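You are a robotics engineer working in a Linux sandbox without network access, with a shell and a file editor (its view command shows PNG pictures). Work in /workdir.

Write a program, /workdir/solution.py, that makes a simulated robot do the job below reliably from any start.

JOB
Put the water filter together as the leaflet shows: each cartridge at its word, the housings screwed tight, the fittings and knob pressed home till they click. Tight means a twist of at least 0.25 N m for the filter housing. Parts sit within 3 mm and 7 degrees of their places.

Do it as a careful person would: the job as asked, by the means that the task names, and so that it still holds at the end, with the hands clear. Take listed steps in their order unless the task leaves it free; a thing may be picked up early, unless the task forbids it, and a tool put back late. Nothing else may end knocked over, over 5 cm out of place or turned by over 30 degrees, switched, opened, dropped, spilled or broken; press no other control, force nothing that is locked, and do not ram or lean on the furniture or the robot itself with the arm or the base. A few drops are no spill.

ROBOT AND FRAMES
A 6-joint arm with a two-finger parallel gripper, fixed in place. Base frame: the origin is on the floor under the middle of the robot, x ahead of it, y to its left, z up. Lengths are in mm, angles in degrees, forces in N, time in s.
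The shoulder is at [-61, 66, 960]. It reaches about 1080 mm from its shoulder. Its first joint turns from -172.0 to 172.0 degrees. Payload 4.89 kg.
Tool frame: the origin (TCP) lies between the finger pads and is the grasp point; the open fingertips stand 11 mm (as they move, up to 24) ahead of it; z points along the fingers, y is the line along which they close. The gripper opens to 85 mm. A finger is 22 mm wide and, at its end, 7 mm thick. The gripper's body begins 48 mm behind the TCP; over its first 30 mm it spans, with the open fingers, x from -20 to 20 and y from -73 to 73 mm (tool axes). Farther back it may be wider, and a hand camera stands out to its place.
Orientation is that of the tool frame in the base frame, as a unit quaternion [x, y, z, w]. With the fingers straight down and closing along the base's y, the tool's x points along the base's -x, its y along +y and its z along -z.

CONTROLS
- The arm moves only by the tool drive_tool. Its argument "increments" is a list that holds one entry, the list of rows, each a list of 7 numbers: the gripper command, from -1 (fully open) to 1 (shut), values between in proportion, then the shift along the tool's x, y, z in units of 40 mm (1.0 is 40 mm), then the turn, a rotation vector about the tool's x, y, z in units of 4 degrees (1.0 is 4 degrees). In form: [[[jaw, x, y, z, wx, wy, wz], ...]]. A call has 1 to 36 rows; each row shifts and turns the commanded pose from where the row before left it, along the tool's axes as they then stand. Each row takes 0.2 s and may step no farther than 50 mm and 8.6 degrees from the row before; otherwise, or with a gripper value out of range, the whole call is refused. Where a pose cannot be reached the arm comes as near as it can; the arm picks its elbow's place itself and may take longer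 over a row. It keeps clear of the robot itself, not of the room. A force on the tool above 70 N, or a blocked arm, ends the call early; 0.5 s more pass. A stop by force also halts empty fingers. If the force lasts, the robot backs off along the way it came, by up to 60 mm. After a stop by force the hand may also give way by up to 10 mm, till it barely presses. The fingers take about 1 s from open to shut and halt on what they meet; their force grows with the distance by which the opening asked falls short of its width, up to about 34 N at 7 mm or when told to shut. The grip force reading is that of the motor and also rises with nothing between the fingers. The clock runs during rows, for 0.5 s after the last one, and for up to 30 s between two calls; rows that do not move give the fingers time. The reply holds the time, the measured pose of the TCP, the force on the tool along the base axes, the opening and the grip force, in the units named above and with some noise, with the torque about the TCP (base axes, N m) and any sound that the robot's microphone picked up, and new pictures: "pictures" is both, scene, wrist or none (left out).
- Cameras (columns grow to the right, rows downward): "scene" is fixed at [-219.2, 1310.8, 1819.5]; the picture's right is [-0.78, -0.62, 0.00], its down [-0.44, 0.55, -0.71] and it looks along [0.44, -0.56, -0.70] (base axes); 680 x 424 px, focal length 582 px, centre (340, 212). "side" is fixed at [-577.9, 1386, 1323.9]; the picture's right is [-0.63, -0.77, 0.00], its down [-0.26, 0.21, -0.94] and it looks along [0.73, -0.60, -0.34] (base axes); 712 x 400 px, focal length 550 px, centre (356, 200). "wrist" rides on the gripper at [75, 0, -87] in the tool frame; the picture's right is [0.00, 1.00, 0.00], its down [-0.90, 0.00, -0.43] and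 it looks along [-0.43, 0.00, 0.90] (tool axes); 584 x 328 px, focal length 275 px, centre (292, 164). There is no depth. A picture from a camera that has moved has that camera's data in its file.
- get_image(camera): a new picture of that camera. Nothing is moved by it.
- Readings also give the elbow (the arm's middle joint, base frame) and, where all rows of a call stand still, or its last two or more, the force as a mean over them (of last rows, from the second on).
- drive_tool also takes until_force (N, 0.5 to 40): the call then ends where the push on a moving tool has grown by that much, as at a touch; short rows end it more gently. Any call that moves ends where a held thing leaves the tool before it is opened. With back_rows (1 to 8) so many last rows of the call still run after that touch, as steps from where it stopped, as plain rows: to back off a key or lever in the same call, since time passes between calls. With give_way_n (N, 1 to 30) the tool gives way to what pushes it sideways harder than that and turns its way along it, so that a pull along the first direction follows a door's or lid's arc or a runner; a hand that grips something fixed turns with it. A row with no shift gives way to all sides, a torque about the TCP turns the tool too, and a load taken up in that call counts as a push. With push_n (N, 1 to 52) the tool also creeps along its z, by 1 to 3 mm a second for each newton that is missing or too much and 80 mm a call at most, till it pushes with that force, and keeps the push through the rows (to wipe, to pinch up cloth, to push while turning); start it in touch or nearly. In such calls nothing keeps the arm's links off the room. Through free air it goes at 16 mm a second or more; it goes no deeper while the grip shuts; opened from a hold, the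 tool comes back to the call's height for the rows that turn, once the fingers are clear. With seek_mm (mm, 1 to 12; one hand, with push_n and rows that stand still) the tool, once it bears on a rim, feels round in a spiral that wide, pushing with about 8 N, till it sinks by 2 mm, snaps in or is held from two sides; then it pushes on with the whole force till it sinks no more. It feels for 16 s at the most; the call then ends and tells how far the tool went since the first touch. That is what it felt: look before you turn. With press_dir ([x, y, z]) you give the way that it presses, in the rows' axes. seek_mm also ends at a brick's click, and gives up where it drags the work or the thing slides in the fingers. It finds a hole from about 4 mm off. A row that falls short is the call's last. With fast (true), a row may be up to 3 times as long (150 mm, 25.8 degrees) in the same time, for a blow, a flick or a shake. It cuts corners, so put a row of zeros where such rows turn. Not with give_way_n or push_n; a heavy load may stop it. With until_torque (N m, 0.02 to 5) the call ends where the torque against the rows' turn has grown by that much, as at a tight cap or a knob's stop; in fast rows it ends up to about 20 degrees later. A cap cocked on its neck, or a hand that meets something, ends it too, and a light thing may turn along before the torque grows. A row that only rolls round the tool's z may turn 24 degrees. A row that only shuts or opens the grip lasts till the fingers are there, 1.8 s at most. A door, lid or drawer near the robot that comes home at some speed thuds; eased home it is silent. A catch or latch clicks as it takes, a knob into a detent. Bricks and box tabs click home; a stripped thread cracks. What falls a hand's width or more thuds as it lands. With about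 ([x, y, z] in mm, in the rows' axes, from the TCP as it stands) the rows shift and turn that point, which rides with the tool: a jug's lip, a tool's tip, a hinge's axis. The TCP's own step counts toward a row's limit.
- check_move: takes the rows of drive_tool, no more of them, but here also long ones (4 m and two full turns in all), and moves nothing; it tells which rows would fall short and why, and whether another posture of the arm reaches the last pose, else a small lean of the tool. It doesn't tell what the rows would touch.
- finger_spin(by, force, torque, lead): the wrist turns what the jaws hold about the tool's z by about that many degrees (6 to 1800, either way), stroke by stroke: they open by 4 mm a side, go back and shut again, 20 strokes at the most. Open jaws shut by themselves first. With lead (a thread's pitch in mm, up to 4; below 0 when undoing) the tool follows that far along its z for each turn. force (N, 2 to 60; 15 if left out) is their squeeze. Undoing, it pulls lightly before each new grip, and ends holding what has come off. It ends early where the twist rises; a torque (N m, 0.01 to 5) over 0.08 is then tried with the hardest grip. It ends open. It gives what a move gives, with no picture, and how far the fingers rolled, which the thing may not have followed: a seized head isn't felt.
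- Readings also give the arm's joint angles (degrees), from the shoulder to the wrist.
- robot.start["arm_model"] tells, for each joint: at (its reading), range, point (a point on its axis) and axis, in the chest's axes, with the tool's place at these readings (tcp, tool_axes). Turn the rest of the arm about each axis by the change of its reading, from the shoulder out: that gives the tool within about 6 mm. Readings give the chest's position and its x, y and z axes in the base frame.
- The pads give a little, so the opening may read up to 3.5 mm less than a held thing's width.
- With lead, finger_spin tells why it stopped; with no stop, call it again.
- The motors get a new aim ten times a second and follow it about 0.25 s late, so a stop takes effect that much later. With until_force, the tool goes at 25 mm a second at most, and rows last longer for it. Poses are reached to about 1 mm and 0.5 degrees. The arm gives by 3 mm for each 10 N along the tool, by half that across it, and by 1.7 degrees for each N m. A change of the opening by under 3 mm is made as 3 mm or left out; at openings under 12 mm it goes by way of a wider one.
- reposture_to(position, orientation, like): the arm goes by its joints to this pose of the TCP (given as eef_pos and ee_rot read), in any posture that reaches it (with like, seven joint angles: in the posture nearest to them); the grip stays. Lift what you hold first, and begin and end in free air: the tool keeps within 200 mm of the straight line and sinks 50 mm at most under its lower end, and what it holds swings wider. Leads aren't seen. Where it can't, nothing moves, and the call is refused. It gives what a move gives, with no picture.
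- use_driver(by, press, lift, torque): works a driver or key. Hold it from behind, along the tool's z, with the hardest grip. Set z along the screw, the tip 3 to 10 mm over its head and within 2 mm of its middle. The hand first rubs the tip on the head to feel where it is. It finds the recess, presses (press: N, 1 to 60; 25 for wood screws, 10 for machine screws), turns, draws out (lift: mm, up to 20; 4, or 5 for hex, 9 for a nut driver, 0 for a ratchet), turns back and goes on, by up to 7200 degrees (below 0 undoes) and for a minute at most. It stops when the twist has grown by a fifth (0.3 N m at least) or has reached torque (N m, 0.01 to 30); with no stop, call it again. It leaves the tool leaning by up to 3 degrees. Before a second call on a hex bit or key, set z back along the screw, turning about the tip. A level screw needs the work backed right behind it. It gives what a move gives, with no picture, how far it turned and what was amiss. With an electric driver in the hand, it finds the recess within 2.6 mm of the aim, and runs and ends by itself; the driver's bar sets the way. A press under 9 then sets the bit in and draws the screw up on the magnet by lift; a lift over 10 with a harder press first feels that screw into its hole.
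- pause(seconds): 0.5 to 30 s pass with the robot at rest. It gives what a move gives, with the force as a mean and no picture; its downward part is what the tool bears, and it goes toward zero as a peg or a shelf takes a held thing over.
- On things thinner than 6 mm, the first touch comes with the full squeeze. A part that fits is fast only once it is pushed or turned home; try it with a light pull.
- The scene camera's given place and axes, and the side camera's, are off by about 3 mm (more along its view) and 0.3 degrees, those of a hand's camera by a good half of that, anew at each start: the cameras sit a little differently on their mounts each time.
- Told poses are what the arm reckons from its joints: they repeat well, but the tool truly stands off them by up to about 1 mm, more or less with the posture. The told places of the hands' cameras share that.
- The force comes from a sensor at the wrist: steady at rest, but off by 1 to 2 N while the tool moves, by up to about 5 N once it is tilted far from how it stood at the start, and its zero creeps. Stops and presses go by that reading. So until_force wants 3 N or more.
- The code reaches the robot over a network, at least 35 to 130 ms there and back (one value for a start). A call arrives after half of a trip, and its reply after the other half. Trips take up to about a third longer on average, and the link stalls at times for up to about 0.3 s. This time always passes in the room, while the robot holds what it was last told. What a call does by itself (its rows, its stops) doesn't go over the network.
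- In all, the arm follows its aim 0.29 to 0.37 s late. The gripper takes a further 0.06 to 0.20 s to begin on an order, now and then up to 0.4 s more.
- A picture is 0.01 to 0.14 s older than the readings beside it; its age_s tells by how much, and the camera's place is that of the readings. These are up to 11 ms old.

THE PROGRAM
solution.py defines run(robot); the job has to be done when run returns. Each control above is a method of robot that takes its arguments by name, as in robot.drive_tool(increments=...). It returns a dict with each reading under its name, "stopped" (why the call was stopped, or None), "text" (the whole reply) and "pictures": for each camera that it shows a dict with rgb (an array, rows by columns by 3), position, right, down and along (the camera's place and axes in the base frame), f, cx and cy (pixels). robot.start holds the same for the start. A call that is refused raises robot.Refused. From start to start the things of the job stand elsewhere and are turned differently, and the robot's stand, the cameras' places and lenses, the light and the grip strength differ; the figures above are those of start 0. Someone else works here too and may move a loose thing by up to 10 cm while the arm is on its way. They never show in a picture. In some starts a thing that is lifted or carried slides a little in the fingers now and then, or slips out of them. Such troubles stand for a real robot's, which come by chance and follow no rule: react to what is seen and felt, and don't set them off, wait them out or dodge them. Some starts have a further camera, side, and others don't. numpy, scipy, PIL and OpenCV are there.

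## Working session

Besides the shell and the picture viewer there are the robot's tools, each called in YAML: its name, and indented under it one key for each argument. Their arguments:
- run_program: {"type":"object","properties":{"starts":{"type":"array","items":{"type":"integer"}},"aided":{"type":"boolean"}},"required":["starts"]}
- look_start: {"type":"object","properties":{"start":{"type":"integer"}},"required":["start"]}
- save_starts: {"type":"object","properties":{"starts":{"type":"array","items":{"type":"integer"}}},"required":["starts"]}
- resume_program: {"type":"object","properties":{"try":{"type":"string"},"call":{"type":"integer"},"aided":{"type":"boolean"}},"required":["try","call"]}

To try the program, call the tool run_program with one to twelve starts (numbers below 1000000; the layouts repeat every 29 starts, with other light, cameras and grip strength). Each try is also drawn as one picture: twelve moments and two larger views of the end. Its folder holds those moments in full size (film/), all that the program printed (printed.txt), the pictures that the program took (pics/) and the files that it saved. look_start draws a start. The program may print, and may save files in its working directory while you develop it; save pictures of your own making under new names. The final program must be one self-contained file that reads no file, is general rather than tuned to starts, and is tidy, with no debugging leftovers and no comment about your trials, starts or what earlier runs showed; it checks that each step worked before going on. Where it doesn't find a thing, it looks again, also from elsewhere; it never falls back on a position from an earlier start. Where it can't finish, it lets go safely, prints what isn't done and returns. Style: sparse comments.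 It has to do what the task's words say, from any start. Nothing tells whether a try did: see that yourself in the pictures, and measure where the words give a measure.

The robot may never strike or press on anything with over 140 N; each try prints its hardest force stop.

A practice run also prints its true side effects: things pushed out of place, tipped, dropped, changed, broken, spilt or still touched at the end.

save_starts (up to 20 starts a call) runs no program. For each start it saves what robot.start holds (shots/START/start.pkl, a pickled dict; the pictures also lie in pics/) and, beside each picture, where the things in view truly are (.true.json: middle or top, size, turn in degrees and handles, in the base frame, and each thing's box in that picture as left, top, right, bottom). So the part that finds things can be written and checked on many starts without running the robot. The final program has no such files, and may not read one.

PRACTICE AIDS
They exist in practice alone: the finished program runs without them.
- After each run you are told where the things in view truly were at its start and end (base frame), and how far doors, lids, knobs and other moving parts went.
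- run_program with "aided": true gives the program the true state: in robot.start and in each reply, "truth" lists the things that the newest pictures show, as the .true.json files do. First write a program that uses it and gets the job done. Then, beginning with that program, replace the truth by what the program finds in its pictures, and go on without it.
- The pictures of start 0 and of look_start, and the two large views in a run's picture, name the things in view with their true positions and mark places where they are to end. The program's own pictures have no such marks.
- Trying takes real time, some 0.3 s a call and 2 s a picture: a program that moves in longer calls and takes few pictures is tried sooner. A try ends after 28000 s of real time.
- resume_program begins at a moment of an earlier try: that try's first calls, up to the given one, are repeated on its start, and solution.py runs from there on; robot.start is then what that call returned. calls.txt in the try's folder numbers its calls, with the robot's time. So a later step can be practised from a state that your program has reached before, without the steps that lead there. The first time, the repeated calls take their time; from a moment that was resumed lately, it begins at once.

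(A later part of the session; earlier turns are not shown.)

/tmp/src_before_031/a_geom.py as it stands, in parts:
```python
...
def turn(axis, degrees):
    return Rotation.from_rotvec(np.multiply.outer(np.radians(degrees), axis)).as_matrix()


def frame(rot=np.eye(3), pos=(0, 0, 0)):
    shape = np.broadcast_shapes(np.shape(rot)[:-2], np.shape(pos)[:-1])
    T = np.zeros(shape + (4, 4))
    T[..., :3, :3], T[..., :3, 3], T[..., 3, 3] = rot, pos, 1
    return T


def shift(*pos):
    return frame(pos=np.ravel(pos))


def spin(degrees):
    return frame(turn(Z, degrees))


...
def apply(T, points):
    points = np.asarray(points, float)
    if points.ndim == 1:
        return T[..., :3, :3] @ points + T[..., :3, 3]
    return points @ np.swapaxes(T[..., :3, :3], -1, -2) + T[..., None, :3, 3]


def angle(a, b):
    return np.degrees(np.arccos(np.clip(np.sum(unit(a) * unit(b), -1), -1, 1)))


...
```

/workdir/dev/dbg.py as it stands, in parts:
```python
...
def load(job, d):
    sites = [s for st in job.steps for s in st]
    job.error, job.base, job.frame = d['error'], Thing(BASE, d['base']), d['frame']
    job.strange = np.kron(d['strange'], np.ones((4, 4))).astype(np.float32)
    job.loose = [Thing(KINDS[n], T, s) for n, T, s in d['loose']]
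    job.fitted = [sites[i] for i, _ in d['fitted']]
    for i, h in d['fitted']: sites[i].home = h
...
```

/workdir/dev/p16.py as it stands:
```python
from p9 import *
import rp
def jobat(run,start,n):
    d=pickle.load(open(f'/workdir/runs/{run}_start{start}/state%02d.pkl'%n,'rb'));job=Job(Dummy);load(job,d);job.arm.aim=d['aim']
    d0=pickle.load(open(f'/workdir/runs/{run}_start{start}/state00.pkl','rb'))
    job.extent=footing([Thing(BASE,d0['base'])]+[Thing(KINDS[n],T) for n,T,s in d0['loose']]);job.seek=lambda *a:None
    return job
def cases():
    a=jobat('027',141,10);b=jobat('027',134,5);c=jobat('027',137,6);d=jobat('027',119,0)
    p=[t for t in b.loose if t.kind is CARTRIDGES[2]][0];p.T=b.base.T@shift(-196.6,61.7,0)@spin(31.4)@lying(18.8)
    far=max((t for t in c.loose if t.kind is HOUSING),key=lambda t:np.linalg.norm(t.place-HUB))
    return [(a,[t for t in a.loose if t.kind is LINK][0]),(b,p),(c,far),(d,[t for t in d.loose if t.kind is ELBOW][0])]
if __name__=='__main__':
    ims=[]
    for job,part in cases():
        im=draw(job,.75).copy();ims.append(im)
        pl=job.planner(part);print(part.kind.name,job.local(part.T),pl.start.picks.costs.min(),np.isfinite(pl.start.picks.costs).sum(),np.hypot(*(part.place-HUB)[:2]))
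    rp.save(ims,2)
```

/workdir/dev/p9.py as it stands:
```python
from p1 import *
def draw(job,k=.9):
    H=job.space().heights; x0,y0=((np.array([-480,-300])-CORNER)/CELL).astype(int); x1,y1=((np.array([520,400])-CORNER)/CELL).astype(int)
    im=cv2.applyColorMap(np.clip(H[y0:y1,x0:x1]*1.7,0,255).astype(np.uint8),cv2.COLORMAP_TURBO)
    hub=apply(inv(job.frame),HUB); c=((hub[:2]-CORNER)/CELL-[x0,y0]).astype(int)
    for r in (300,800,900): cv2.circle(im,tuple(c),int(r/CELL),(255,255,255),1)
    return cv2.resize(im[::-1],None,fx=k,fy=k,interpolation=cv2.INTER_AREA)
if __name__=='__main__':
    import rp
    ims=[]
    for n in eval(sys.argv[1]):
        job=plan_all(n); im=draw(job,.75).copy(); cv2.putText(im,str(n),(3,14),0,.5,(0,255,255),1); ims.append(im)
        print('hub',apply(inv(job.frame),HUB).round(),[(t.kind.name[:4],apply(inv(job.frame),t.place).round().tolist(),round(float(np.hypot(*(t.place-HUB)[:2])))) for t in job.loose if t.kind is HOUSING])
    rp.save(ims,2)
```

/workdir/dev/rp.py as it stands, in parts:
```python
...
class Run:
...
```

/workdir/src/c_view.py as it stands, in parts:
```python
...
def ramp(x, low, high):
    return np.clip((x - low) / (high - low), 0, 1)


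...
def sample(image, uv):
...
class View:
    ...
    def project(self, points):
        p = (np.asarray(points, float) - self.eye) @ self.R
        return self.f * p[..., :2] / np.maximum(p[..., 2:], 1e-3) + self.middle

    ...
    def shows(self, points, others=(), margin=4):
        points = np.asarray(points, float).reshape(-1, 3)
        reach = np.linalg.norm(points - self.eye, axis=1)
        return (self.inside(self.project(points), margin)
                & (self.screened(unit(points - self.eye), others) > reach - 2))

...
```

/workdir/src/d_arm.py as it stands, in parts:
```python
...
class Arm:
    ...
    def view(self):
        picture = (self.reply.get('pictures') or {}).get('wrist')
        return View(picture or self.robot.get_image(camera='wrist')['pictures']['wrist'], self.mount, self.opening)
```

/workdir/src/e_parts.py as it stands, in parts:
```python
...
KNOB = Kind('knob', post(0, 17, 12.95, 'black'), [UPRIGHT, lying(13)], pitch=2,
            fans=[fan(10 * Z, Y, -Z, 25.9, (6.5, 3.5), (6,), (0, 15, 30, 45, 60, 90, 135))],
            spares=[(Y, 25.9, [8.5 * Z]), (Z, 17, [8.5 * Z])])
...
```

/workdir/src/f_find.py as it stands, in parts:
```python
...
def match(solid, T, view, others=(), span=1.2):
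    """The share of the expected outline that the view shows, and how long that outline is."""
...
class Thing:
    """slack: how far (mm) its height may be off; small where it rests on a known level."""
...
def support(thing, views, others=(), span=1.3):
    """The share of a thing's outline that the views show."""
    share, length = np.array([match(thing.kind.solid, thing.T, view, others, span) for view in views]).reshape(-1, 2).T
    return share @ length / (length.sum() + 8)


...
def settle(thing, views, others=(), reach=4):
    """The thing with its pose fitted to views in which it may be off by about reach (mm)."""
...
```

View /tmp/v.png

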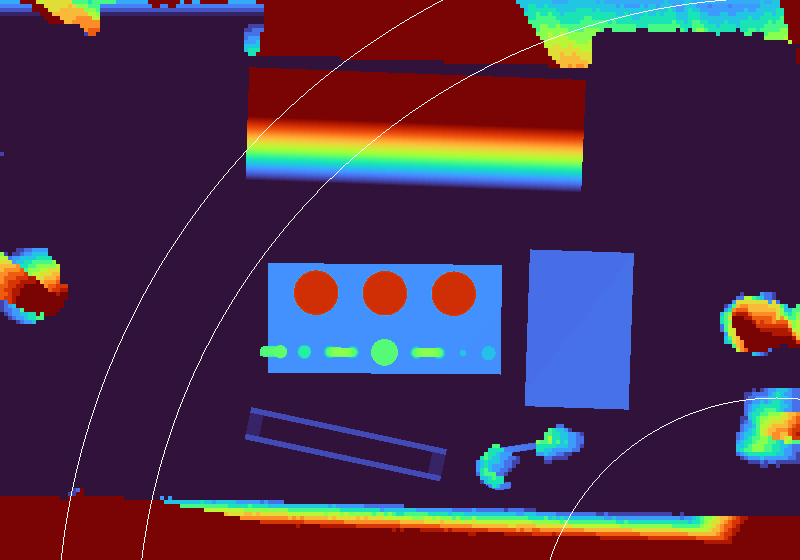

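```bash
cd /workdir/dev; cat > p33.py <<'E'
from p16 import *
import re
def fill(thing,v):
    pts=apply(thing.T,thing.kind.points); pts=pts[v.shows(pts)]
    d=np.linalg.norm(pts-v.eye,axis=1); 
    if len(pts)<10: return None
    c=v.project(thing.place); uv=c+(v.project(pts)-c)*.8
    rad=np.linalg.norm(v.project(pts)-c,axis=1).max()
    ring=c+1.5*rad*(turn(Z,np.arange(0,360,6))@X)[:,:2]
    L=sample(v.light,uv)/np.median(sample(v.light,ring))
    return np.round([np.median(L),np.percentile(L,75),sample(v.tones['grey'],uv).mean(),sample(v.tones['black'],uv).mean(),(ramp(L,.9,.7)*sample(v.tones['grey'],uv)).mean()],2)
for d in sorted(glob.glob('/workdir/runs/03[2-8]_start*/')):
    run,start=d.split('/')[-2].split('_start')
    try: r=rp.Run(run,start,0)
    except Exception as e: continue
    last=[]
    for l in r.log:
        m=re.match(r'view (\d+)',l)
        if m: last.append(int(m[1]))
        m=re.match(r"admit knob ([\d.]+) (\w+) \(array\(\[(.*?)\]\), 'tilt', ([\d.]+), 'yaw', ([-\d.]+)",l)
        if m:
            p=np.array(m[3].split(','),float); t=float(m[4]); y=float(m[5])
            T=r.base@shift(*p)@spin(y)@frame(turn(Y,t))
            print(run,start,'admit',m[1],p.round(),t,[fill(Thing(KNOB,T),r.view(i,50)) for i in last[-2:]])
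        m=re.match(r"CARRY knob \(array\(\[(.*?)\]\), 'tilt', ([\d.]+), 'yaw', ([-\d.]+)",l)
        if m:
            p=np.array(m[1].split(','),float); t=float(m[2]); y=float(m[3])
            T=r.base@shift(*p)@spin(y)@frame(turn(Y,t))
            if last[-1]+1 in r.map:
                v=r.view(last[-1]+1,44); th=settle(Thing(KNOB,T),[v])
                print(run,start,'carry',round(support(th,[v]),2),p.round(),t,fill(th,v))
E
OMP_NUM_THREADS=1 python3 p33.py 2>&1 | sed 's/array//g'
```

```text
032 290 carry 0.74 [ 107. -192.   -0.] 0.1 [0.44 0.45 1.   0.95 0.96]
032 291 carry 0.76 [ 234. -144.    0.] 0.2 [0.49 0.53 1.   0.96 0.97]
032 295 carry 0.62 [ 208. -142.    0.] 0.1 [0.41 0.42 1.   0.94 0.96]
032 296 carry 0.59 [ 153. -118.    0.] 0.2 [0.41 0.41 1.   0.92 0.94]
032 298 carry 0.82 [ 181. -180.   -0.] 0.1 [0.48 0.51 1.   0.93 0.96]
032 299 carry 0.69 [ 191. -151.    0.] 0.2 [0.38 0.39 1.   0.89 0.92]
032 311 carry 0.52 [ 232. -140.    0.] 0.1 [0.41 0.43 1.   0.98 0.99]
034 300 carry 0.78 [ 116. -113.   -0.] 0.1 [0.48 0.5  1.   0.93 0.92]
034 301 carry 0.68 [ 224. -174.    0.] 0.2 [0.58 0.61 1.   0.59 0.97]
034 302 carry 0.65 [ 358. -179.   -0.] 0.1 [0.44 0.45 1.   0.68 0.98]
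034 303 carry 0.65 [ 348. -139.    0.] 0.2 [0.42 0.43 1.   1.   1.  ]
034 309 carry 0.74 [ 190. -137.    0.] 0.1 [0.34 0.34 1.   0.93 0.94]
034 310 carry 0.79 [ 291. -166.    0.] 0.2 [0.5  0.53 1.   0.87 0.94]
034 312 carry 0.77 [ 238. -203.   -0.] 0.1 [0.53 0.56 1.   0.82 0.95]
035 297 carry 0.85 [ 363. -105.   -0.] 0.1 [0.42 0.43 1.   0.95 0.98]
035 303 carry 0.64 [ 348. -143.    0.] 0.2 [0.42 0.43 1.   0.99 1.  ]
035 305 carry 0.71 [ 244. -159.   -0.] 0.1 [0.44 0.46 1.   0.86 0.96]
035 307 admit 0.33 [-133. -137.   -0.] 39.7 [([0.87, 0.93, 1.  , 0.73, 0.31], dtype=float32), ([0.58, 0.62, 0.96, 0.76, 0.96], dtype=float32)]
035 307 admit 0.32 [-133. -138.   -1.] 40.4 [([0.86, 0.91, 1.  , 0.76, 0.34], dtype=float32), ([0.83, 0.88, 0.99, 0.62, 0.42], dtype=float32)]
035 307 admit 0.43 [-146. -138.   16.] 126.8 [([0.54, 0.61, 0.97, 0.83, 0.97], dtype=float32), ([0.54, 0.62, 0.97, 0.8 , 0.97], dtype=float32)]
035 307 admit 0.29 [  -4. -160.   17.] 76.1 [([0.58, 0.64, 0.98, 0.79, 0.98], dtype=float32), ([0.76, 0.82, 1.  , 0.65, 0.64], dtype=float32)]
035 307 admit 0.35 [  -0. -166.    4.] 35.9 [([0.81, 0.88, 0.79, 0.69, 0.49], dtype=float32), ([0.85, 0.92, 0.79, 0.71, 0.38], dtype=float32)]
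035 307 admit 0.34 [  18. -171.   13.] 90.0 [([0.71, 0.76, 1.  , 0.8 , 0.82], dtype=float32), ([0.77, 0.83, 1.  , 0.84, 0.61], dtype=float32)]
035 307 admit 0.24 [  -2. -173.    6.] 58.8 [([0.69, 0.76, 0.96, 0.76, 0.79], dtype=float32), ([0.76, 0.82, 1.  , 0.82, 0.68], dtype=float32)]
035 307 admit 0.33 [  27. -180.   13.] 62.4 [([0.74, 0.78, 1.  , 0.77, 0.75], dtype=float32), ([0.71, 0.75, 1.  , 0.87, 0.84], dtype=float32)]
035 307 admit 0.89 [ 132. -181.   -0.] 0.1 [([0.37, 0.39, 1.  , 0.91, 0.94], dtype=float32), ([0.37, 0.39, 1.  , 0.93, 0.94], dtype=float32)]
035 307 carry 0.74 [ 132. -181.   -0.] 0.1 [0.4  0.41 1.   0.93 0.94]
035 313 carry 0.72 [ 209. -138.   -0.] 0.0 [0.37 0.37 1.   0.92 0.94]
035 314 carry 0.74 [ 155. -203.    0.] 0.2 [0.36 0.39 1.   0.9  0.93]
035 316 carry 0.58 [ 152. -123.   -0.] 0.0 [0.39 0.39 1.   0.94 0.95]
038 1000 carry 0.79 [ 247. -141.    0.] 0.2 [0.39 0.4  1.   0.93 0.95]
038 1001 carry 0.61 [ 240. -160.    0.] 0.1 [0.54 0.57 1.   0.79 0.97]
038 1003 admit 0.32 [-113. -141.   13.] 90.0 [([0.73, 0.85, 0.98, 0.92, 0.64], dtype=float32), ([0.75, 0.8 , 0.92, 0.9 , 0.68], dtype=float32)]
038 1003 admit 0.45 [-116. -142.   13.] 90.0 [([0.79, 0.88, 1.  , 0.84, 0.56], dtype=float32), ([0.65, 0.74, 1.  , 0.89, 0.91], dtype=float32)]
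038 1003 carry 0.26 [-115. -144.   13.] 90.0 [0.94 1.04 1.   0.51 0.31]
038 1003 admit 0.49 [  33. -174.   13.] 90.0 [([0.74, 0.9 , 1.  , 0.6 , 0.58], dtype=float32), ([0.77, 0.93, 0.98, 0.6 , 0.53], dtype=float32)]
038 1003 carry 0.52 [  33. -174.   13.] 90.0 [0.73 0.89 1.   0.7  0.62]
038 1003 carry 0.46 [  39. -175.   13.] 90.0 [0.72 0.9  1.   0.69 0.62]
038 1003 admit 0.51 [ 135. -178.   10.] 155.2 [([0.81, 1.38, 0.88, 0.46, 0.45], dtype=float32), ([0.84, 1.29, 0.94, 0.47, 0.47], dtype=float32)]
038 1003 admit 0.57 [ 133. -181.   15.] 179.3 [([0.73, 1.34, 0.89, 0.52, 0.51], dtype=float32), ([0.63, 1.35, 0.9 , 0.52, 0.52], dtype=float32)]
038 1004 carry 0.75 [ 125. -166.   -0.] 0.1 [0.38 0.39 1.   0.91 0.93]
038 1007 carry 0.72 [ 232. -139.   -0.] 0.1 [0.44 0.45 1.   0.99 1.  ]
```

```bash
cd /workdir/dev; cat > p34.py <<'E'
from p16 import *
import re
A=[]
for d in sorted(glob.glob('/workdir/runs/03[4-8]_start*/')):
    run,start=d.split('/')[-2].split('_start')
    try: r=rp.Run(run,start,0)
    except Exception as e: continue
    last=[]
    for l in r.log:
        m=re.match(r'view (\d+)',l)
        if m: last.append(int(m[1]))
        m=re.match(r"admit (.*?) ([\d.]+) (\w+) \(array\(\[(.*?)\]\), 'tilt', ([\d.]+), 'yaw', ([-\d.]+)",l)
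        if m:
            p=apply(r.base,np.array(m[4].split(','),float))
            e=[np.array(json.load(open(r.files[r.map[i]]+'.json'))['position'])-p for i in last[-2:]]
            A.append(angle(*e))
            if start=='1006': print(l,e,A[-1])
print(np.percentile(A,[0,5,10,25,50,75,90,100]).round(),len(A))
E
OMP_NUM_THREADS=1 python3 p34.py; cat ../src/a_geom.py | sed -n 1,110p
```

```text
import contextlib
import functools
import itertools

import cv2
import numpy as np
from scipy import linalg, ndimage
from scipy.spatial import ConvexHull
from scipy.spatial.transform import Rotation

X, Y, Z = np.eye(3)


# ---------------------------------------------------------------- geometry

def unit(v):
    v = np.asarray(v, float)
    return v / np.maximum(np.linalg.norm(v, axis=-1, keepdims=True), 1e-9)


def turn(axis, degrees):
    return Rotation.from_rotvec(np.multiply.outer(np.radians(degrees), axis)).as_matrix()


def frame(rot=np.eye(3), pos=(0, 0, 0)):
    shape = np.broadcast_shapes(np.shape(rot)[:-2], np.shape(pos)[:-1])
    T = np.zeros(shape + (4, 4))
    T[..., :3, :3], T[..., :3, 3], T[..., 3, 3] = rot, pos, 1
    return T


def shift(*pos):
    return frame(pos=np.ravel(pos))


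def spin(degrees):
    return frame(turn(Z, degrees))


def moved(T, way):
    return frame(T[..., :3, :3], T[..., :3, 3] + way)


def inv(T):
    return np.linalg.inv(T)


def apply(T, points):
    points = np.asarray(points, float)
    if points.ndim == 1:
        return T[..., :3, :3] @ points + T[..., :3, 3]
    return points @ np.swapaxes(T[..., :3, :3], -1, -2) + T[..., None, :3, 3]


def angle(a, b):
    return np.degrees(np.arccos(np.clip(np.sum(unit(a) * unit(b), -1), -1, 1)))


def apart(A, B):
    """The angle between the orientations of two poses."""
    return np.degrees(np.arccos(np.clip((np.sum(A[..., :3, :3] * B[..., :3, :3], (-1, -2)) - 1) / 2, -1, 1)))


def heading(v):
    return np.degrees(np.arctan2(v[..., 1], v[..., 0]))


def wrap(degrees):
    return (degrees + 180) % 360 - 180


def nudge(T, step, pivot):
    """T shifted by step[:3] and turned by step[3:] (radians) about pivot."""
    R = Rotation.from_rotvec(step[3:]).as_matrix()
    return frame(R, pivot + step[:3] - R @ pivot) @ T


def across(axis):
    u = unit(np.cross(axis, X if abs(axis[0]) < .8 else Y))
    return u, np.cross(axis, u)


# ---------------------------------------------------------------- solid models

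TONES = ['none', 'hand', 'red', 'green', 'blue', 'orange', 'wood', 'white', 'black',
         'grey', 'metal', 'glass', 'paper', 'hole']
TONE = {name: i for i, name in enumerate(TONES)}


def rod(a, b, r, tone, bore=0, ends=True):
    return [('rod', np.array(a, float), np.array(b, float), r, bore, TONE[tone], ends)]


def post(z0, z1, r, tone, bore=0, at=(0, 0)):
    return rod((*at, z0), (*at, z1), r, tone, bore)


def pipe(path, r, tone):
    path = np.array(path, float)
    return [p for a, b in zip(path, path[1:])
            for p in rod(a - .1 * r * unit(b - a), b + .1 * r * unit(b - a), r, tone, ends=False)]


def bend(x, z, r, start, stop, n=4):
    a = np.radians(np.linspace(start, stop, n + 1))
    return [(x + r * np.cos(t), 0, z + r * np.sin(t)) for t in a]


def box(low, high, tone, T=np.eye(4), edges=True):
    low, high = np.array(low, float), np.array(high, float)Traceback (most recent call last):
  File "/workdir/dev/p34.py", line 15, in <module>
    e=[np.array(json.load(open(r.files[r.map[i]]+'.json'))['position'])-p for i in last[-2:]]
                ^^^^
NameError: name 'json' is not defined. Did you forget to import 'json'?
```

```bash
cd /workdir/dev; sed -i 's/^import re/import re,json/' p34.py; OMP_NUM_THREADS=1 python3 p34.py
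```

```text
admit elbow 0.46 False (array([318.1, -70.5,  -4.1]), 'tilt', 34.2, 'yaw', -137.6) [array([ -1.14, -63.05, 218.98]), array([-21.64, -52.55, 219.08])] 5.800174492978841
admit elbow 0.6 False (array([320.5, -72. , -16.1]), 'tilt', 26.8, 'yaw', -118.0) [array([ 50.64, -41.47, 234.68]), array([ 22.04,  55.23, 241.68])] 23.65503111211846
[ 2.  2.  3.  5.  6. 17. 27. 34.] 93
```

```bash
cd /workdir; sed -n 110,216p src/a_geom.py; cat src/b_hand.py
```

```text
    low, high = np.array(low, float), np.array(high, float)
    return [('box', T @ shift((low + high) / 2), np.abs(high - low) / 2, TONE[tone], edges)]


class Solid:
    """A union of rods and boxes, with its possible outline and points on its surface."""

    def __init__(self, pieces, pitch=2.5):
        rods = [p[1:] for p in pieces if p[0] == 'rod']
        boxes = [p[1:] for p in pieces if p[0] == 'box']
        self.a, self.b = (np.array([r[i] for r in rods]).reshape(-1, 3) for i in (0, 1))
        self.r, self.bore = (np.array([r[i] for r in rods], float) for i in (2, 3))
        self.length = np.linalg.norm(self.b - self.a, axis=1)
        self.axis = unit(self.b - self.a)
        self.to_box = inv(np.array([b[0] for b in boxes]).reshape(-1, 4, 4))
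        self.half = np.array([b[1] for b in boxes]).reshape(-1, 3)
        self.round = not boxes and not self.a[:, :2].any() and not self.b[:, :2].any()
        self.tone = np.array([r[4] for r in rods] + [b[2] for b in boxes] + [0])
        lines = []
        for k, (a, b, r, bore, _, ends) in enumerate(rods):
            u, v = across(self.axis[k])
            n = int(self.length[k] / pitch) + 1
            for side, t in itertools.product((-r, r), (np.arange(n) + .5) / n):
                lines.append((*(a + t * (b - a)), *self.axis[k], side, k))
            for end, radius in itertools.product((a, b) if ends else (), (r, bore) if bore else (r,)):
                for t in np.linspace(0, 2 * np.pi, int(2 * np.pi * radius / pitch) + 4, endpoint=False):
                    lines.append((*(end + radius * (u * np.cos(t) + v * np.sin(t))),
                                  *(v * np.cos(t) - u * np.sin(t)), 0, k))
        for k, (T, half, _, edges) in enumerate(boxes):
            for i, s, t in itertools.product(range(3) if edges else (), (-1, 1), (-1, 1)):
                n = int(half[i] / pitch / 1.5) + 1
                for w in (np.arange(n) + .5) / n * 2 - 1:
                    lines.append((*apply(T, np.roll([w, s, t], i) * half), *T[:3, i], 0, len(rods) + k))
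        lines = np.array(lines).reshape(-1, 8)
        self.spots, self.runs, self.limb = lines[:, :3], lines[:, 3:6], lines[:, 6]
        self.owner = lines[:, 7].astype(int)
        self.skins = {}

    def outline(self, eye):
        """Points that may lie on an outline as seen from eye."""
        ray = self.spots - eye
        ray -= self.runs * np.sum(ray * self.runs, 1, keepdims=True)
        sine = np.clip(np.abs(self.limb) / np.maximum(np.linalg.norm(ray, axis=1), 1e-6), 0, 1)
        ray = unit(ray)
        return (self.spots + np.cross(self.runs, ray) * (self.limb * np.sqrt(1 - sine ** 2))[:, None]
                - ray * (np.abs(self.limb) * sine)[:, None])

    def cast(self, eye, rays):
        """For each unit ray from eye: how far it goes and which piece it hits (-1 for none)."""
        hits = []
        with np.errstate(all='ignore'):
            if len(self.r):
                o = eye - self.a
                oz, dz = np.sum(o * self.axis, 1), rays @ self.axis.T + 1e-9
                qa, qb, qc = np.maximum(1 - dz ** 2, 1e-9), rays @ o.T - oz * dz, np.sum(o * o, 1) - oz ** 2
                outer = np.sqrt(qb ** 2 - qa * (qc - self.r ** 2))
                inner = np.sqrt(qb ** 2 - qa * (qc - self.bore ** 2))
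                s0, s1 = -oz / dz, (self.length - oz) / dz
                near = np.maximum((-qb - outer) / qa, np.minimum(s0, s1))
                far = np.minimum((-qb + outer) / qa, np.maximum(s0, s1))
                hollow = ((-qb - inner) / qa < near) & (near < (-qb + inner) / qa)
                near = np.where(hollow, (-qb + inner) / qa, near)
                hits.append(np.where((near < far) & (near > 0), near, np.inf))
            if len(self.half):
                o = apply(self.to_box, eye)
                d = np.einsum('kij,nj->nki', self.to_box[:, :3, :3], rays) + 1e-12
                s0, s1 = (-self.half - o) / d, (self.half - o) / d
                near, far = np.minimum(s0, s1).max(2), np.maximum(s0, s1).min(2)
                hits.append(np.where((near < far) & (near > 0), near, np.inf))
        hits = np.hstack(hits)
        depth = hits.min(1)
        return depth, np.where(np.isfinite(depth), hits.argmin(1), -1)

    def distance(self, points):
        """Signed distance of points from the solid."""
        out = []
        if len(self.r):
            d = points[..., None, :] - self.a
            along = np.sum(d * self.axis, -1)
            radius = np.sqrt(np.maximum(np.sum(d * d, -1) - along ** 2, 0))
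            side = np.maximum(radius - self.r, np.where(self.bore > 0, self.bore - radius, -1e3))
            out.append(np.stack([side, np.abs(along - self.length / 2) - self.length / 2, side * 0 - 1e3], -1))
        if len(self.half):
            local = np.einsum('kij,...j->...ki', self.to_box[:, :3, :3], points) + self.to_box[:, :3, 3]
            out.append(np.abs(local) - self.half)
        q = np.concatenate(out, -2)
        return (np.linalg.norm(np.maximum(q, 0), axis=-1) + np.minimum(q.max(-1), 0)).min(-1)

    def skin(self, gap):
        """Points on the surface, about gap apart."""
        if gap not in self.skins:
            def steps(a, b):
                return np.linspace(a, b, int(np.ceil(abs(b - a) / gap)) + 1)
            points = []
            for a, axis, length, r, bore in zip(self.a, self.axis, self.length, self.r, self.bore):
                u, v = across(axis)
                rings = [(z, r) for z in steps(0, length)]
                rings += [(z, s) for z in (0, length) for s in steps(bore, r)[:-1]]
                for z, s in rings:
                    t = np.linspace(0, 2 * np.pi, 4 * int(np.pi * s / gap / 2 + 1), endpoint=False)[:, None]
                    points.append(a + z * axis + s * (u * np.cos(t) + v * np.sin(t)))
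            for T, half in zip(inv(self.to_box), self.half):
                for i in range(3):
                    sides = [(-h, h) if i == j else steps(-h, h) for j, h in enumerate(half)]
                    points.append(apply(T, np.stack(np.meshgrid(*sides), -1).reshape(-1, 3)))
            self.skins[gap] = np.unique(np.vstack(points).round(2), axis=0)
        return self.skins[gap]


# ---------------------------------------------------------------- the hand

def tip_reach(width):
    """How far the fingertips stand ahead of the TCP."""
    return np.sqrt(57.5 ** 2 - (width / 2 - 5.5) ** 2) - 33


def bar(a, b, half_x, half_thick):
    a, b = np.array([0., *a]), np.array([0., *b])
    z = unit(b - a)
    return box((-half_x, -half_thick, 0), (half_x, half_thick, np.linalg.norm(b - a)), 'hand',
               frame(np.column_stack([X, np.cross(z, X), z]), a), edges=False)


@functools.cache
def finger_pieces(width):
    y, z = width / 2, tip_reach(width)
    pieces = []
    for s in (-1, 1):
        pieces += box((-11, s * y, z - 37.5), (11, s * (y + 7.5), z), 'hand')
        pieces += box((-8, s * y, z - 37.5), (8, s * (y + 12), z - 6), 'hand', edges=False)
        pieces += bar((s * (y + 7), z - 36), (s * (y + 7), z - 50), 15, 7)
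        pieces += bar((s * (y + 7), z - 44), (s * (y + 25), z - 50), 14, 7)
        pieces += bar((s * (y + 25), z - 44), (s * (57 + width / 9), -62 - width / 4.5), 15, 7)
        pieces += bar((s * (y + 7), z - 44), (s * 13, -75), 19.5, 7)
    return pieces


BODY = Solid(box((-20, -36, -100), (20, 36, -48), 'hand') + post(-200, -88, 39, 'hand')
             + post(-290, -200, 45, 'hand') + box((-55, -19, -120), (-20, 19, -80), 'hand')
             + box((-15, -20, -28), (15, 20, 2), 'hand', frame(turn(Y, -25.5), (75, 0, -87)))
             + box((38, -8, -125), (75, 8, -100), 'hand'), pitch=50)


@functools.cache
def fingers(width):
    return Solid(finger_pieces(width))


@functools.cache
def hand_points(width):
    """Points on the pads, on the knuckles and on the body."""
    pieces = finger_pieces(width)
    return (Solid(pieces[:2] + pieces[6:8], 50).skin(5.5), Solid(pieces[2:6] + pieces[8:], 50).skin(14),
            BODY.skin(19))


TILTS = (0, 15, 30, 38, 45, 52, 60, 70, 80, 90, 105, 120, 135, 150)
BOTH_WAYS = TILTS + tuple(-tilt for tilt in TILTS[1:])
STEEP = (0, 15, -15, 30, -30, 45, -45)


def fan(centre, close, along, width, depths=(), dips=(), tilts=TILTS, cost=0):
    """Grips on a line of contact that runs along a direction, tilted from it about the closing axis.

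    The pads take the centre of that line at one of depths behind their ends, or reach over it
    with a corner by one of dips.
    """
    grips = []
    for tilt, side in itertools.product(tilts, (1, -1)):
        y, z = side * close, turn(close, tilt) @ along
        R = np.column_stack([np.cross(y, z), y, z])
        u, _, w = along @ R
        spots = [(0, depth, depth) for depth in depths]
        for dip in dips if abs(u) > .4 else ():
            x = max(0, 11 - dip / (2 * abs(w) + 1e-9))
            spots.append((-np.sign(u * w) * x, (dip - abs(w) * (11 - x)) / abs(u), dip))
        grips += [(frame(R, centre - R @ (x, 0, tip_reach(width) - depth)), width, cost + 14 / bite)
                  for x, depth, bite in spots]
    return grips


def nips(centre, close, width):
    """Grips from all round that take a point with the very end or a corner of the pads."""
    grips = []
    for tilt, y in itertools.product(range(0, 360, 15), (close, -close)):
        z = turn(close, tilt) @ across(close)[0]
        R = np.column_stack([np.cross(y, z), y, z])
        grips += [(frame(R, centre - R @ (x, 0, tip_reach(width) - depth)), width, 24 / depth + abs(x) / 4)
                  for x in (-8, 0, 8) for depth in (2.5, 4, 6)]
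    return grips


def takes(solid, G, width):
    """Whether the open hand can come to grip G on a solid, and close, without meeting other parts of it."""
    low, high = solid.skin(4).min(0) - 4, solid.skin(4).max(0) + 4
    for opening, backs, margin in ((width + 4, [0], 0), (width + 18, [0, 12, 28, 50], .8)):
        for points, least in zip(hand_points(round(opening)), (margin, 2, 4)):
            points = apply(G @ frame(pos=-np.outer(backs, Z)), points).reshape(-1, 3)
            points = points[np.all((points > low) & (points < high), 1)]
            if len(points) and solid.distance(points).min() < least:
                return False
    return True


class Grips:
    """Tool poses in a thing's frame, the widths they close to and their costs. Each holds at any of the turns."""

    def __init__(self, grips, turns):
        self.turns = turns
        self.poses, self.widths, self.costs = (np.array(column) for column in zip(*grips))
```

```bash
cd /workdir; wc -l src/*.py; ls dev; ls runs | tail -12
```

```text
   216 src/a_geom.py
   103 src/b_hand.py
   261 src/c_view.py
   154 src/d_arm.py
   147 src/e_parts.py
   348 src/f_find.py
   221 src/g_space.py
   214 src/h_plan.py
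   273 src/i_bench.py
   617 src/j_job.py
  2554 total
build.sh
cal0.pkl
core0.py
cv.py
dbg.py
e1.py
e10.py
e11.py
e12.py
e13.py
e14.py
e15.py
e2.py
e2h.py
e3.py
e31.py
e4.py
e5.py
e6.py
e7.py
e8.py
e8h.py
e9.py
f1.py
f2.py
f3.py
f4.py
final.sh
grip_overlay.py
hv.py
lg.sh
lib.py
log.txt
lst.py
m1.png
m2.png
mc.py
mc2.py
mem.py
mock0.py
mont.py
ortho.py
p1.py
p10.py
p11.py
p12.py
p13.py
p14.py
p15.py
p16.py
p17.py
p18.py
p19.py
p2.py
p20.py
p21.py
p22.py
p23.py
p24.py
p25.py
p26.py
p3.py
p32.py
p33.py
p34.py
p4.py
p5.py
p6.py
p7.py
p8.py
p9.py
q1.py
q10.py
q11.py
q12.py
q13.py
q14.py
q15.py
q2.py
q3.py
q9.py
rp.py
s1.py
s10.py
s11.py
s2.py
s3.py
s4.py
s5.py
s6.py
s7.py
s8.py
s9.py
sg.sh
shape.py
states
sub.py
sv.py
t1.py
t10.py
t2.py
t3.py
t4.py
t5.py
t6.py
t7.py
t8.py
truth.py
v1.py
v2.py
v3.py
vw.py
035_start316
035_start318
036_start303
037_start303
038_start1000
038_start1001
038_start1002
038_start1003
038_start1004
038_start1005
038_start1006
038_start1007
```

```bash
cd /workdir; cat src/i_bench.py
```

```text
# ---------------------------------------------------------------- keeping track of the bench

class Changed(Exception):
    """Things are not as they were taken to be, so the step has to be planned anew."""


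class Stuck(Exception):
    """The job can't go on."""


KIT = [(HOUSING, 3), *((kind, 1) for kind in CARTRIDGES[::-1]), (SEAL, 3), (LINK, 2), (ELBOW, 1), (STOPPER, 1),
       (GAUGE, 1), (KNOB, 1), (SPOUT, 1)]
TOUR = ((420, 150), (420, -70), (240, -80), (240, 170), (60, 170), (60, -80), (-110, -70), (-110, 150), (-290, 130),
        (-290, -60))
AREA = np.array([(-420, -290), (480, 370)])


def weights(axes, shifts, turns):
    """A fit's 6 x 6 prior weight from weights along and about three axes."""
    return linalg.block_diag(axes @ np.diag(shifts) @ axes.T, axes @ np.diag(turns) @ axes.T)


class Bench:
    """Knows where things are, and moves the hand about to look at them."""

    def __init__(self, robot):
        self.arm, self.error = Arm(robot), np.eye(4)
        self.base, self.loose, self.fitted, self.failures = None, [], [], []
        self.frame, self.strange, self.cover, self.disturbed = None, None, 0, False

    def things(self, *without):
        fitted = [Thing(site.kind, self.base.T @ site.home) for site in self.fitted]
        return [thing for thing in [self.base, *self.loose, *fitted] if thing not in without]

    def space(self, *without):
        heights = stamped(np.maximum(self.strange, self.cover), self.frame, self.things(*without))
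        return Space(self.frame, heights, self.failures)

    def view(self):
        view = self.arm.view()
        view.correct(self.error)
        note('view', len(PICS), np.round(view.tool[:3, 3]), self.arm.reply['t'])  #dbg
        PICS.append(0)  #dbg
        return view

    def travel(self, space, T, width):
        """Bring the empty hand to pose T with that opening, and take a view. None if there is no way."""
        arm = self.arm
        if width < arm.opening and not space.free(arm.aim, width, TIGHT)[0]:
            arm.line(space.raised(arm.aim, width), 12)
        path = space.way(arm.aim, T, min(width, arm.opening))
        if path is None:
            return None
        jaws = [width] if abs(width - arm.jaws) > 1 else []
        if not arm.follow(jaws + path if width < arm.opening else path + jaws, look=True):
            note('travel cut', arm.reply['text'], T, arm.pose)  #dbg
            self.failures.append(T)
            arm.line(moved(arm.aim, 30 * Z), 15)
            return None
        return self.view()

    def look_at(self, target, distance, space=None, facing=None, tilt=0):
        """A view of a point, if possible with the camera's side of the hand facing that way."""
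        space, width = space or self.space(), max(self.arm.opening, 50)
        for reach in (distance, distance + 50, distance + 120):
            poses, tilts = lookouts(self.arm.mount, target, reach)
            cost = effort(self.arm.aim, poses) + .35 * np.abs(tilts - tilt)
            if facing is not None:
                cost += .15 * angle(poses[:, :3, 0] * [1, 1, 0], facing)
            order = np.argsort(cost)[:300]
            for index in order[space.free(poses[order], width, WIDE)][:3]:
                view = self.travel(space, poses[index], width)
                if view:
                    return view
        return None

    def look_round(self, target, distance):
        """Views of a point from two sides."""
        space = self.space()
        first = self.look_at(target, distance, space, tilt=15)
        aside = self.arm.aim[:3, 1] * [1, 1, 0] * distance / 3
        second = self.look_at(target + aside, distance, space) or self.look_at(target - aside, distance, space)
        return [view for view in (first, second) if view]

    def tour(self, stops, space):
        views = [self.look_at(apply(self.frame, (x, y, 0)), 370, space, -self.frame[:3, 1]) for x, y in stops]
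        return [view for view in views if view]

    def first_sight(self):
        """The base's pose from the first pictures, or from views to either side."""
        arm = self.arm
        pictures = arm.robot.start['pictures']
        T = find_base([self.view()]) if 'wrist' in pictures else None
        if T is None:
            T = find_base([View(picture) for name, picture in pictures.items() if name != 'wrist'])
        slew = Posture(arm.aim).angles[0]
        if slew < -100:
            arm.line(nudge(arm.aim, np.radians([0, 0, 0, 0, 0, -100 - slew]), HUB))
        start = moved(arm.aim, max(TABLE + 350 - arm.aim[2, 3], 0) * Z)
        for degrees in (90, 180, -90, 0):
            if T is None:
                arm.line(start @ spin(degrees), look=True)
                T = find_base([self.view()])
        if T is None:
            raise Stuck('the filter base was not found')
        return T

    def survey(self):
        """Look over the whole bench, calibrate the hand camera on the base, and find the kit."""
        T = self.frame = self.first_sight()
        self.base, self.strange = Thing(BASE, T), first_heights(T)
        self.cover = first_cover(T, self.arm.aim)
        space = self.space()
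        views = self.tour(TOUR, space)
        T = fit(BASE.solid, T, views, (10, 10, 8, 6, 4), prior=level(T))
        close = [self.look_at(apply(T, 30 * Z), 280, space, side * T[:3, 0], 20) for side in (-1, 1)]
        views += [view for view in close if view]
        T = fit(BASE.solid, T, views, (8, 8, 6, 6, 5, 4, 4, 3, 3, 2, 2, 1.5, 1.5), prior=level(T), camera=True)
        self.error, self.frame, self.base = views[0].error, T, Thing(BASE, T)
        self.loose = find_leaflet(views, T)
        chart = Chart(views[:], T, *AREA)
        for kind, count in [(BLOCK, 1), (RACK, 1), *KIT]:
            self.loose += chart.find(kind, kind.rests[:2], self.things(), count)
        note('survey', [(t.kind.name[:4], round(float(t.share), 2)) for t in self.loose])  #dbg
        views += [View(picture) for name, picture in self.arm.robot.start['pictures'].items() if name == 'scene']
        self.strange = strange_heights(views, T, self.things(), False)
        self.take_stock(chart)
        self.strange = strange_heights(views, T, self.things(), all(self.count(kind) == count for kind, count in KIT))

    def review(self):
        """Look over the bench again, for a part that falls may knock others about."""
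        note('REVIEW')  #dbg
        self.cover, self.disturbed = 60, False
        views = self.tour(TOUR, self.space())
        self.refind_base(views)
        for thing in self.loose:
            near, others = best_views(views, thing, 4), screens(self.things(), thing)
            if near and thing.kind.fans and not thing.site:
                thing.share = support(settle(thing, near, others, 2), near, others)
        note('shares', [(t.kind.name[:4], round(float(t.share), 2)) for t in self.loose if t.share < .48])  #dbg
        self.take_stock(Chart(views, self.frame, *AREA))

    def take_stock(self, chart):
        """Look closely at the parts that showed poorly, and search for those that are missing."""
        self.cover = 60
        for thing in [thing for thing in self.loose if thing.kind.fans and thing.share < .48]:
            self.loose.remove(thing)
            self.admit(thing)
        for kind, count in KIT:
            if self.count(kind) < count:
                self.search(chart, kind, count - self.count(kind))
        self.cover = 0

    def count(self, kind):
        return sum(thing.kind is kind for thing in self.things())

    def admit(self, thing, lenience=0):
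        """Look closely at what may be a thing, and take it up if it is one."""
        self.loose.append(thing)
        views = self.look_round(thing.place, 190 + thing.kind.radius)
        self.loose.remove(thing)
        if not views:
            return None
        others = screens(self.things(), thing)
        thing.slack = 3
        lengthwise = moved(np.eye(4), np.outer(np.arange(-.6, .6, .016) * thing.kind.radius, thing.T[:3, 2]))
        if thing.kind in CARTRIDGES and abs(thing.T[2, 2]) < .7:
            thing.T = scan(thing.kind.solid, settle(thing, views, others).T, views, lengthwise, others)

        def refined(start):
            return settle(settle(start, views, others), views, others, 2)

        def shown(fitted):
            wedged = any(fitted.meets(other, .5) for other in self.things())
            return support(fitted, views, others) + .08 * fitted.rests - .08 * wedged

        fits = [refined(thing)]
        if shown(fits[0]) < .55 or thing.kind is SPOUT:
            fits.append(max(map(refined, tipped(thing)), key=shown))
        fits += [settle(rest, views, others, 2) for start in (thing, *fits) if (rest := at_rest(start, self.frame))]
        thing = max(fits, key=lambda fitted: shown(fitted) + .04 * (fitted is fits[0]))
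        thing.slack, share = min(thing.slack, .2), support(thing, views, others)
        resting = thing.rests  #dbg
        note('admit', thing.kind.name, round(share, 2), bool(resting), self.local(thing.T))  #dbg
        if share < (.38 - lenience if thing.rests else .43) or any(thing.meets(other) for other in self.things()):
            return None
        self.loose.append(thing)
        thing.strayed = True
        return thing

    def search(self, chart, kind, count=1, mirages=(), lenience=0):
        """Find things of a kind in a chart, however they lie, but not where mirages of them are."""
        found, mirages = [], list(mirages)
        chart.blank([thing for thing in self.things() if thing.kind is kind])
        for rests, slack in ((kind.rests, .01), (odd_rests(kind), 3)):
            for thing in chart.find(kind, rests, self.things() + mirages, count + 1, enough=.27, slack=slack):
                if len(found) < count:
                    found += filter(None, [self.admit(thing, lenience)])
            if len(found) == count:
                break
        return found

    def seek(self, kind, near=None, mirages=()):
        """Find a thing that has gone astray: near a point, else anywhere on the bench."""
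        note('seek', kind.name, near)  #dbg
        self.cover = 100 if kind.radius > 40 else 45
        try:
            found = []
            if near is not None:
                centre = apply(inv(self.frame), near) * [1, 1, 0]
                views = self.look_round(apply(self.frame, centre), 340)
                low, high = np.clip([centre[:2] - 190, centre[:2] + 190], *AREA)
                found = self.search(Chart(views, self.frame, low, high), kind, 1, mirages) if views else []
            for offset, lenience in (((0, 0), 0), ((-45, 40), .07)):
                if not found:
                    views = self.tour(np.add(TOUR, offset), self.space())
                    found = self.search(Chart(views, self.frame, *AREA), kind, 1, mirages, lenience)
            return found[0] if found else None
        finally:
            self.cover = 0

    def lose(self, thing, near):
        self.loose.remove(thing)
        found = self.seek(thing.kind, near, [thing] if thing.doubts > 2 else [])
        if found:
            found.doubts = thing.doubts + (np.linalg.norm(found.place - thing.place) < 6)
            found.rolls, found.laid = thing.rolls, thing.laid and np.linalg.norm(found.place - thing.place) < 15
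        raise Changed

    def confirm(self, thing, views):
        """Refit a thing to close views of it, and make sure that its neighbours are still in place."""
        others = screens(self.things(thing), thing)
        seen = settle(thing, views, others)
        share = support(seen, views[-1:], others)
        note('confirm', thing.kind.name, round(share, 2), np.round(seen.place - thing.place, 1), round(float(apart(seen.T, thing.T)), 1))  #dbg
        if share < .27 and thing.doubts < 2:
            self.lose(thing, thing.place)
        if share >= .27:
            thing.T = seen.T
        for other in self.loose:
            gap = np.linalg.norm(other.place - thing.place) - other.kind.radius
            if other is not thing and other.kind.fans and not other.doubts and gap < 130:
                share, length = match(other.kind.solid, other.T, views[-1], screens(self.things(), other, 150), 3)
                if length > 45 and share < .13:
                    note('neighbour', other.kind.name, round(share, 2), length)  #dbg
                    self.lose(other, other.place)

    def sight_base(self, view, spot, others=()):
        """The base's pose as this view has it around a spot on it."""
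        T = self.base.T
        others = [*others, *screens(self.things(), self.base, 0)]
        prior = T, apply(T, spot), weights(np.eye(3), (8, 8, 8), (3e6, 3e6, 2e5))
        seen = fit(BASE.solid, T, [view], (3.5, 3, 2.5, 2, 1.5, 1.5), others, prior)
        share, length = match(BASE.solid, seen, view, others, 1.5)
        note('base', round(share, 2), length, np.round(apply(inv(T) @ seen, spot) - spot, 1), round(float(heading((inv(T) @ seen)[:3, 0])), 2))  #dbg
        if length < 60 or length < 125 and .16 < share < .3:
            return T
        if share < .3:
            return None
        self.base.T = frame(turn(Z, heading(seen[:3, 0])), (*seen[:2, 3], TABLE))
        return seen

    def refind_base(self, views):
        T = find_base(views)
        T = self.base.T if T is None else T
        others = screens(self.things(), self.base, 0)
        self.base.T = fit(BASE.solid, T, views, (10, 8, 6, 4, 3, 2, 1.5), others, level(T))

    def local(self, T):  #dbg
        T = inv(self.base.T) @ T  #dbg
        return np.round(T[:3, 3], 1), 'tilt', round(float(angle(T[:3, 2], Z)), 1), 'yaw', round(float(heading(T[:3, 0] if abs(T[2, 2]) > .7 else T[:3, 2])), 1)  #dbg
```

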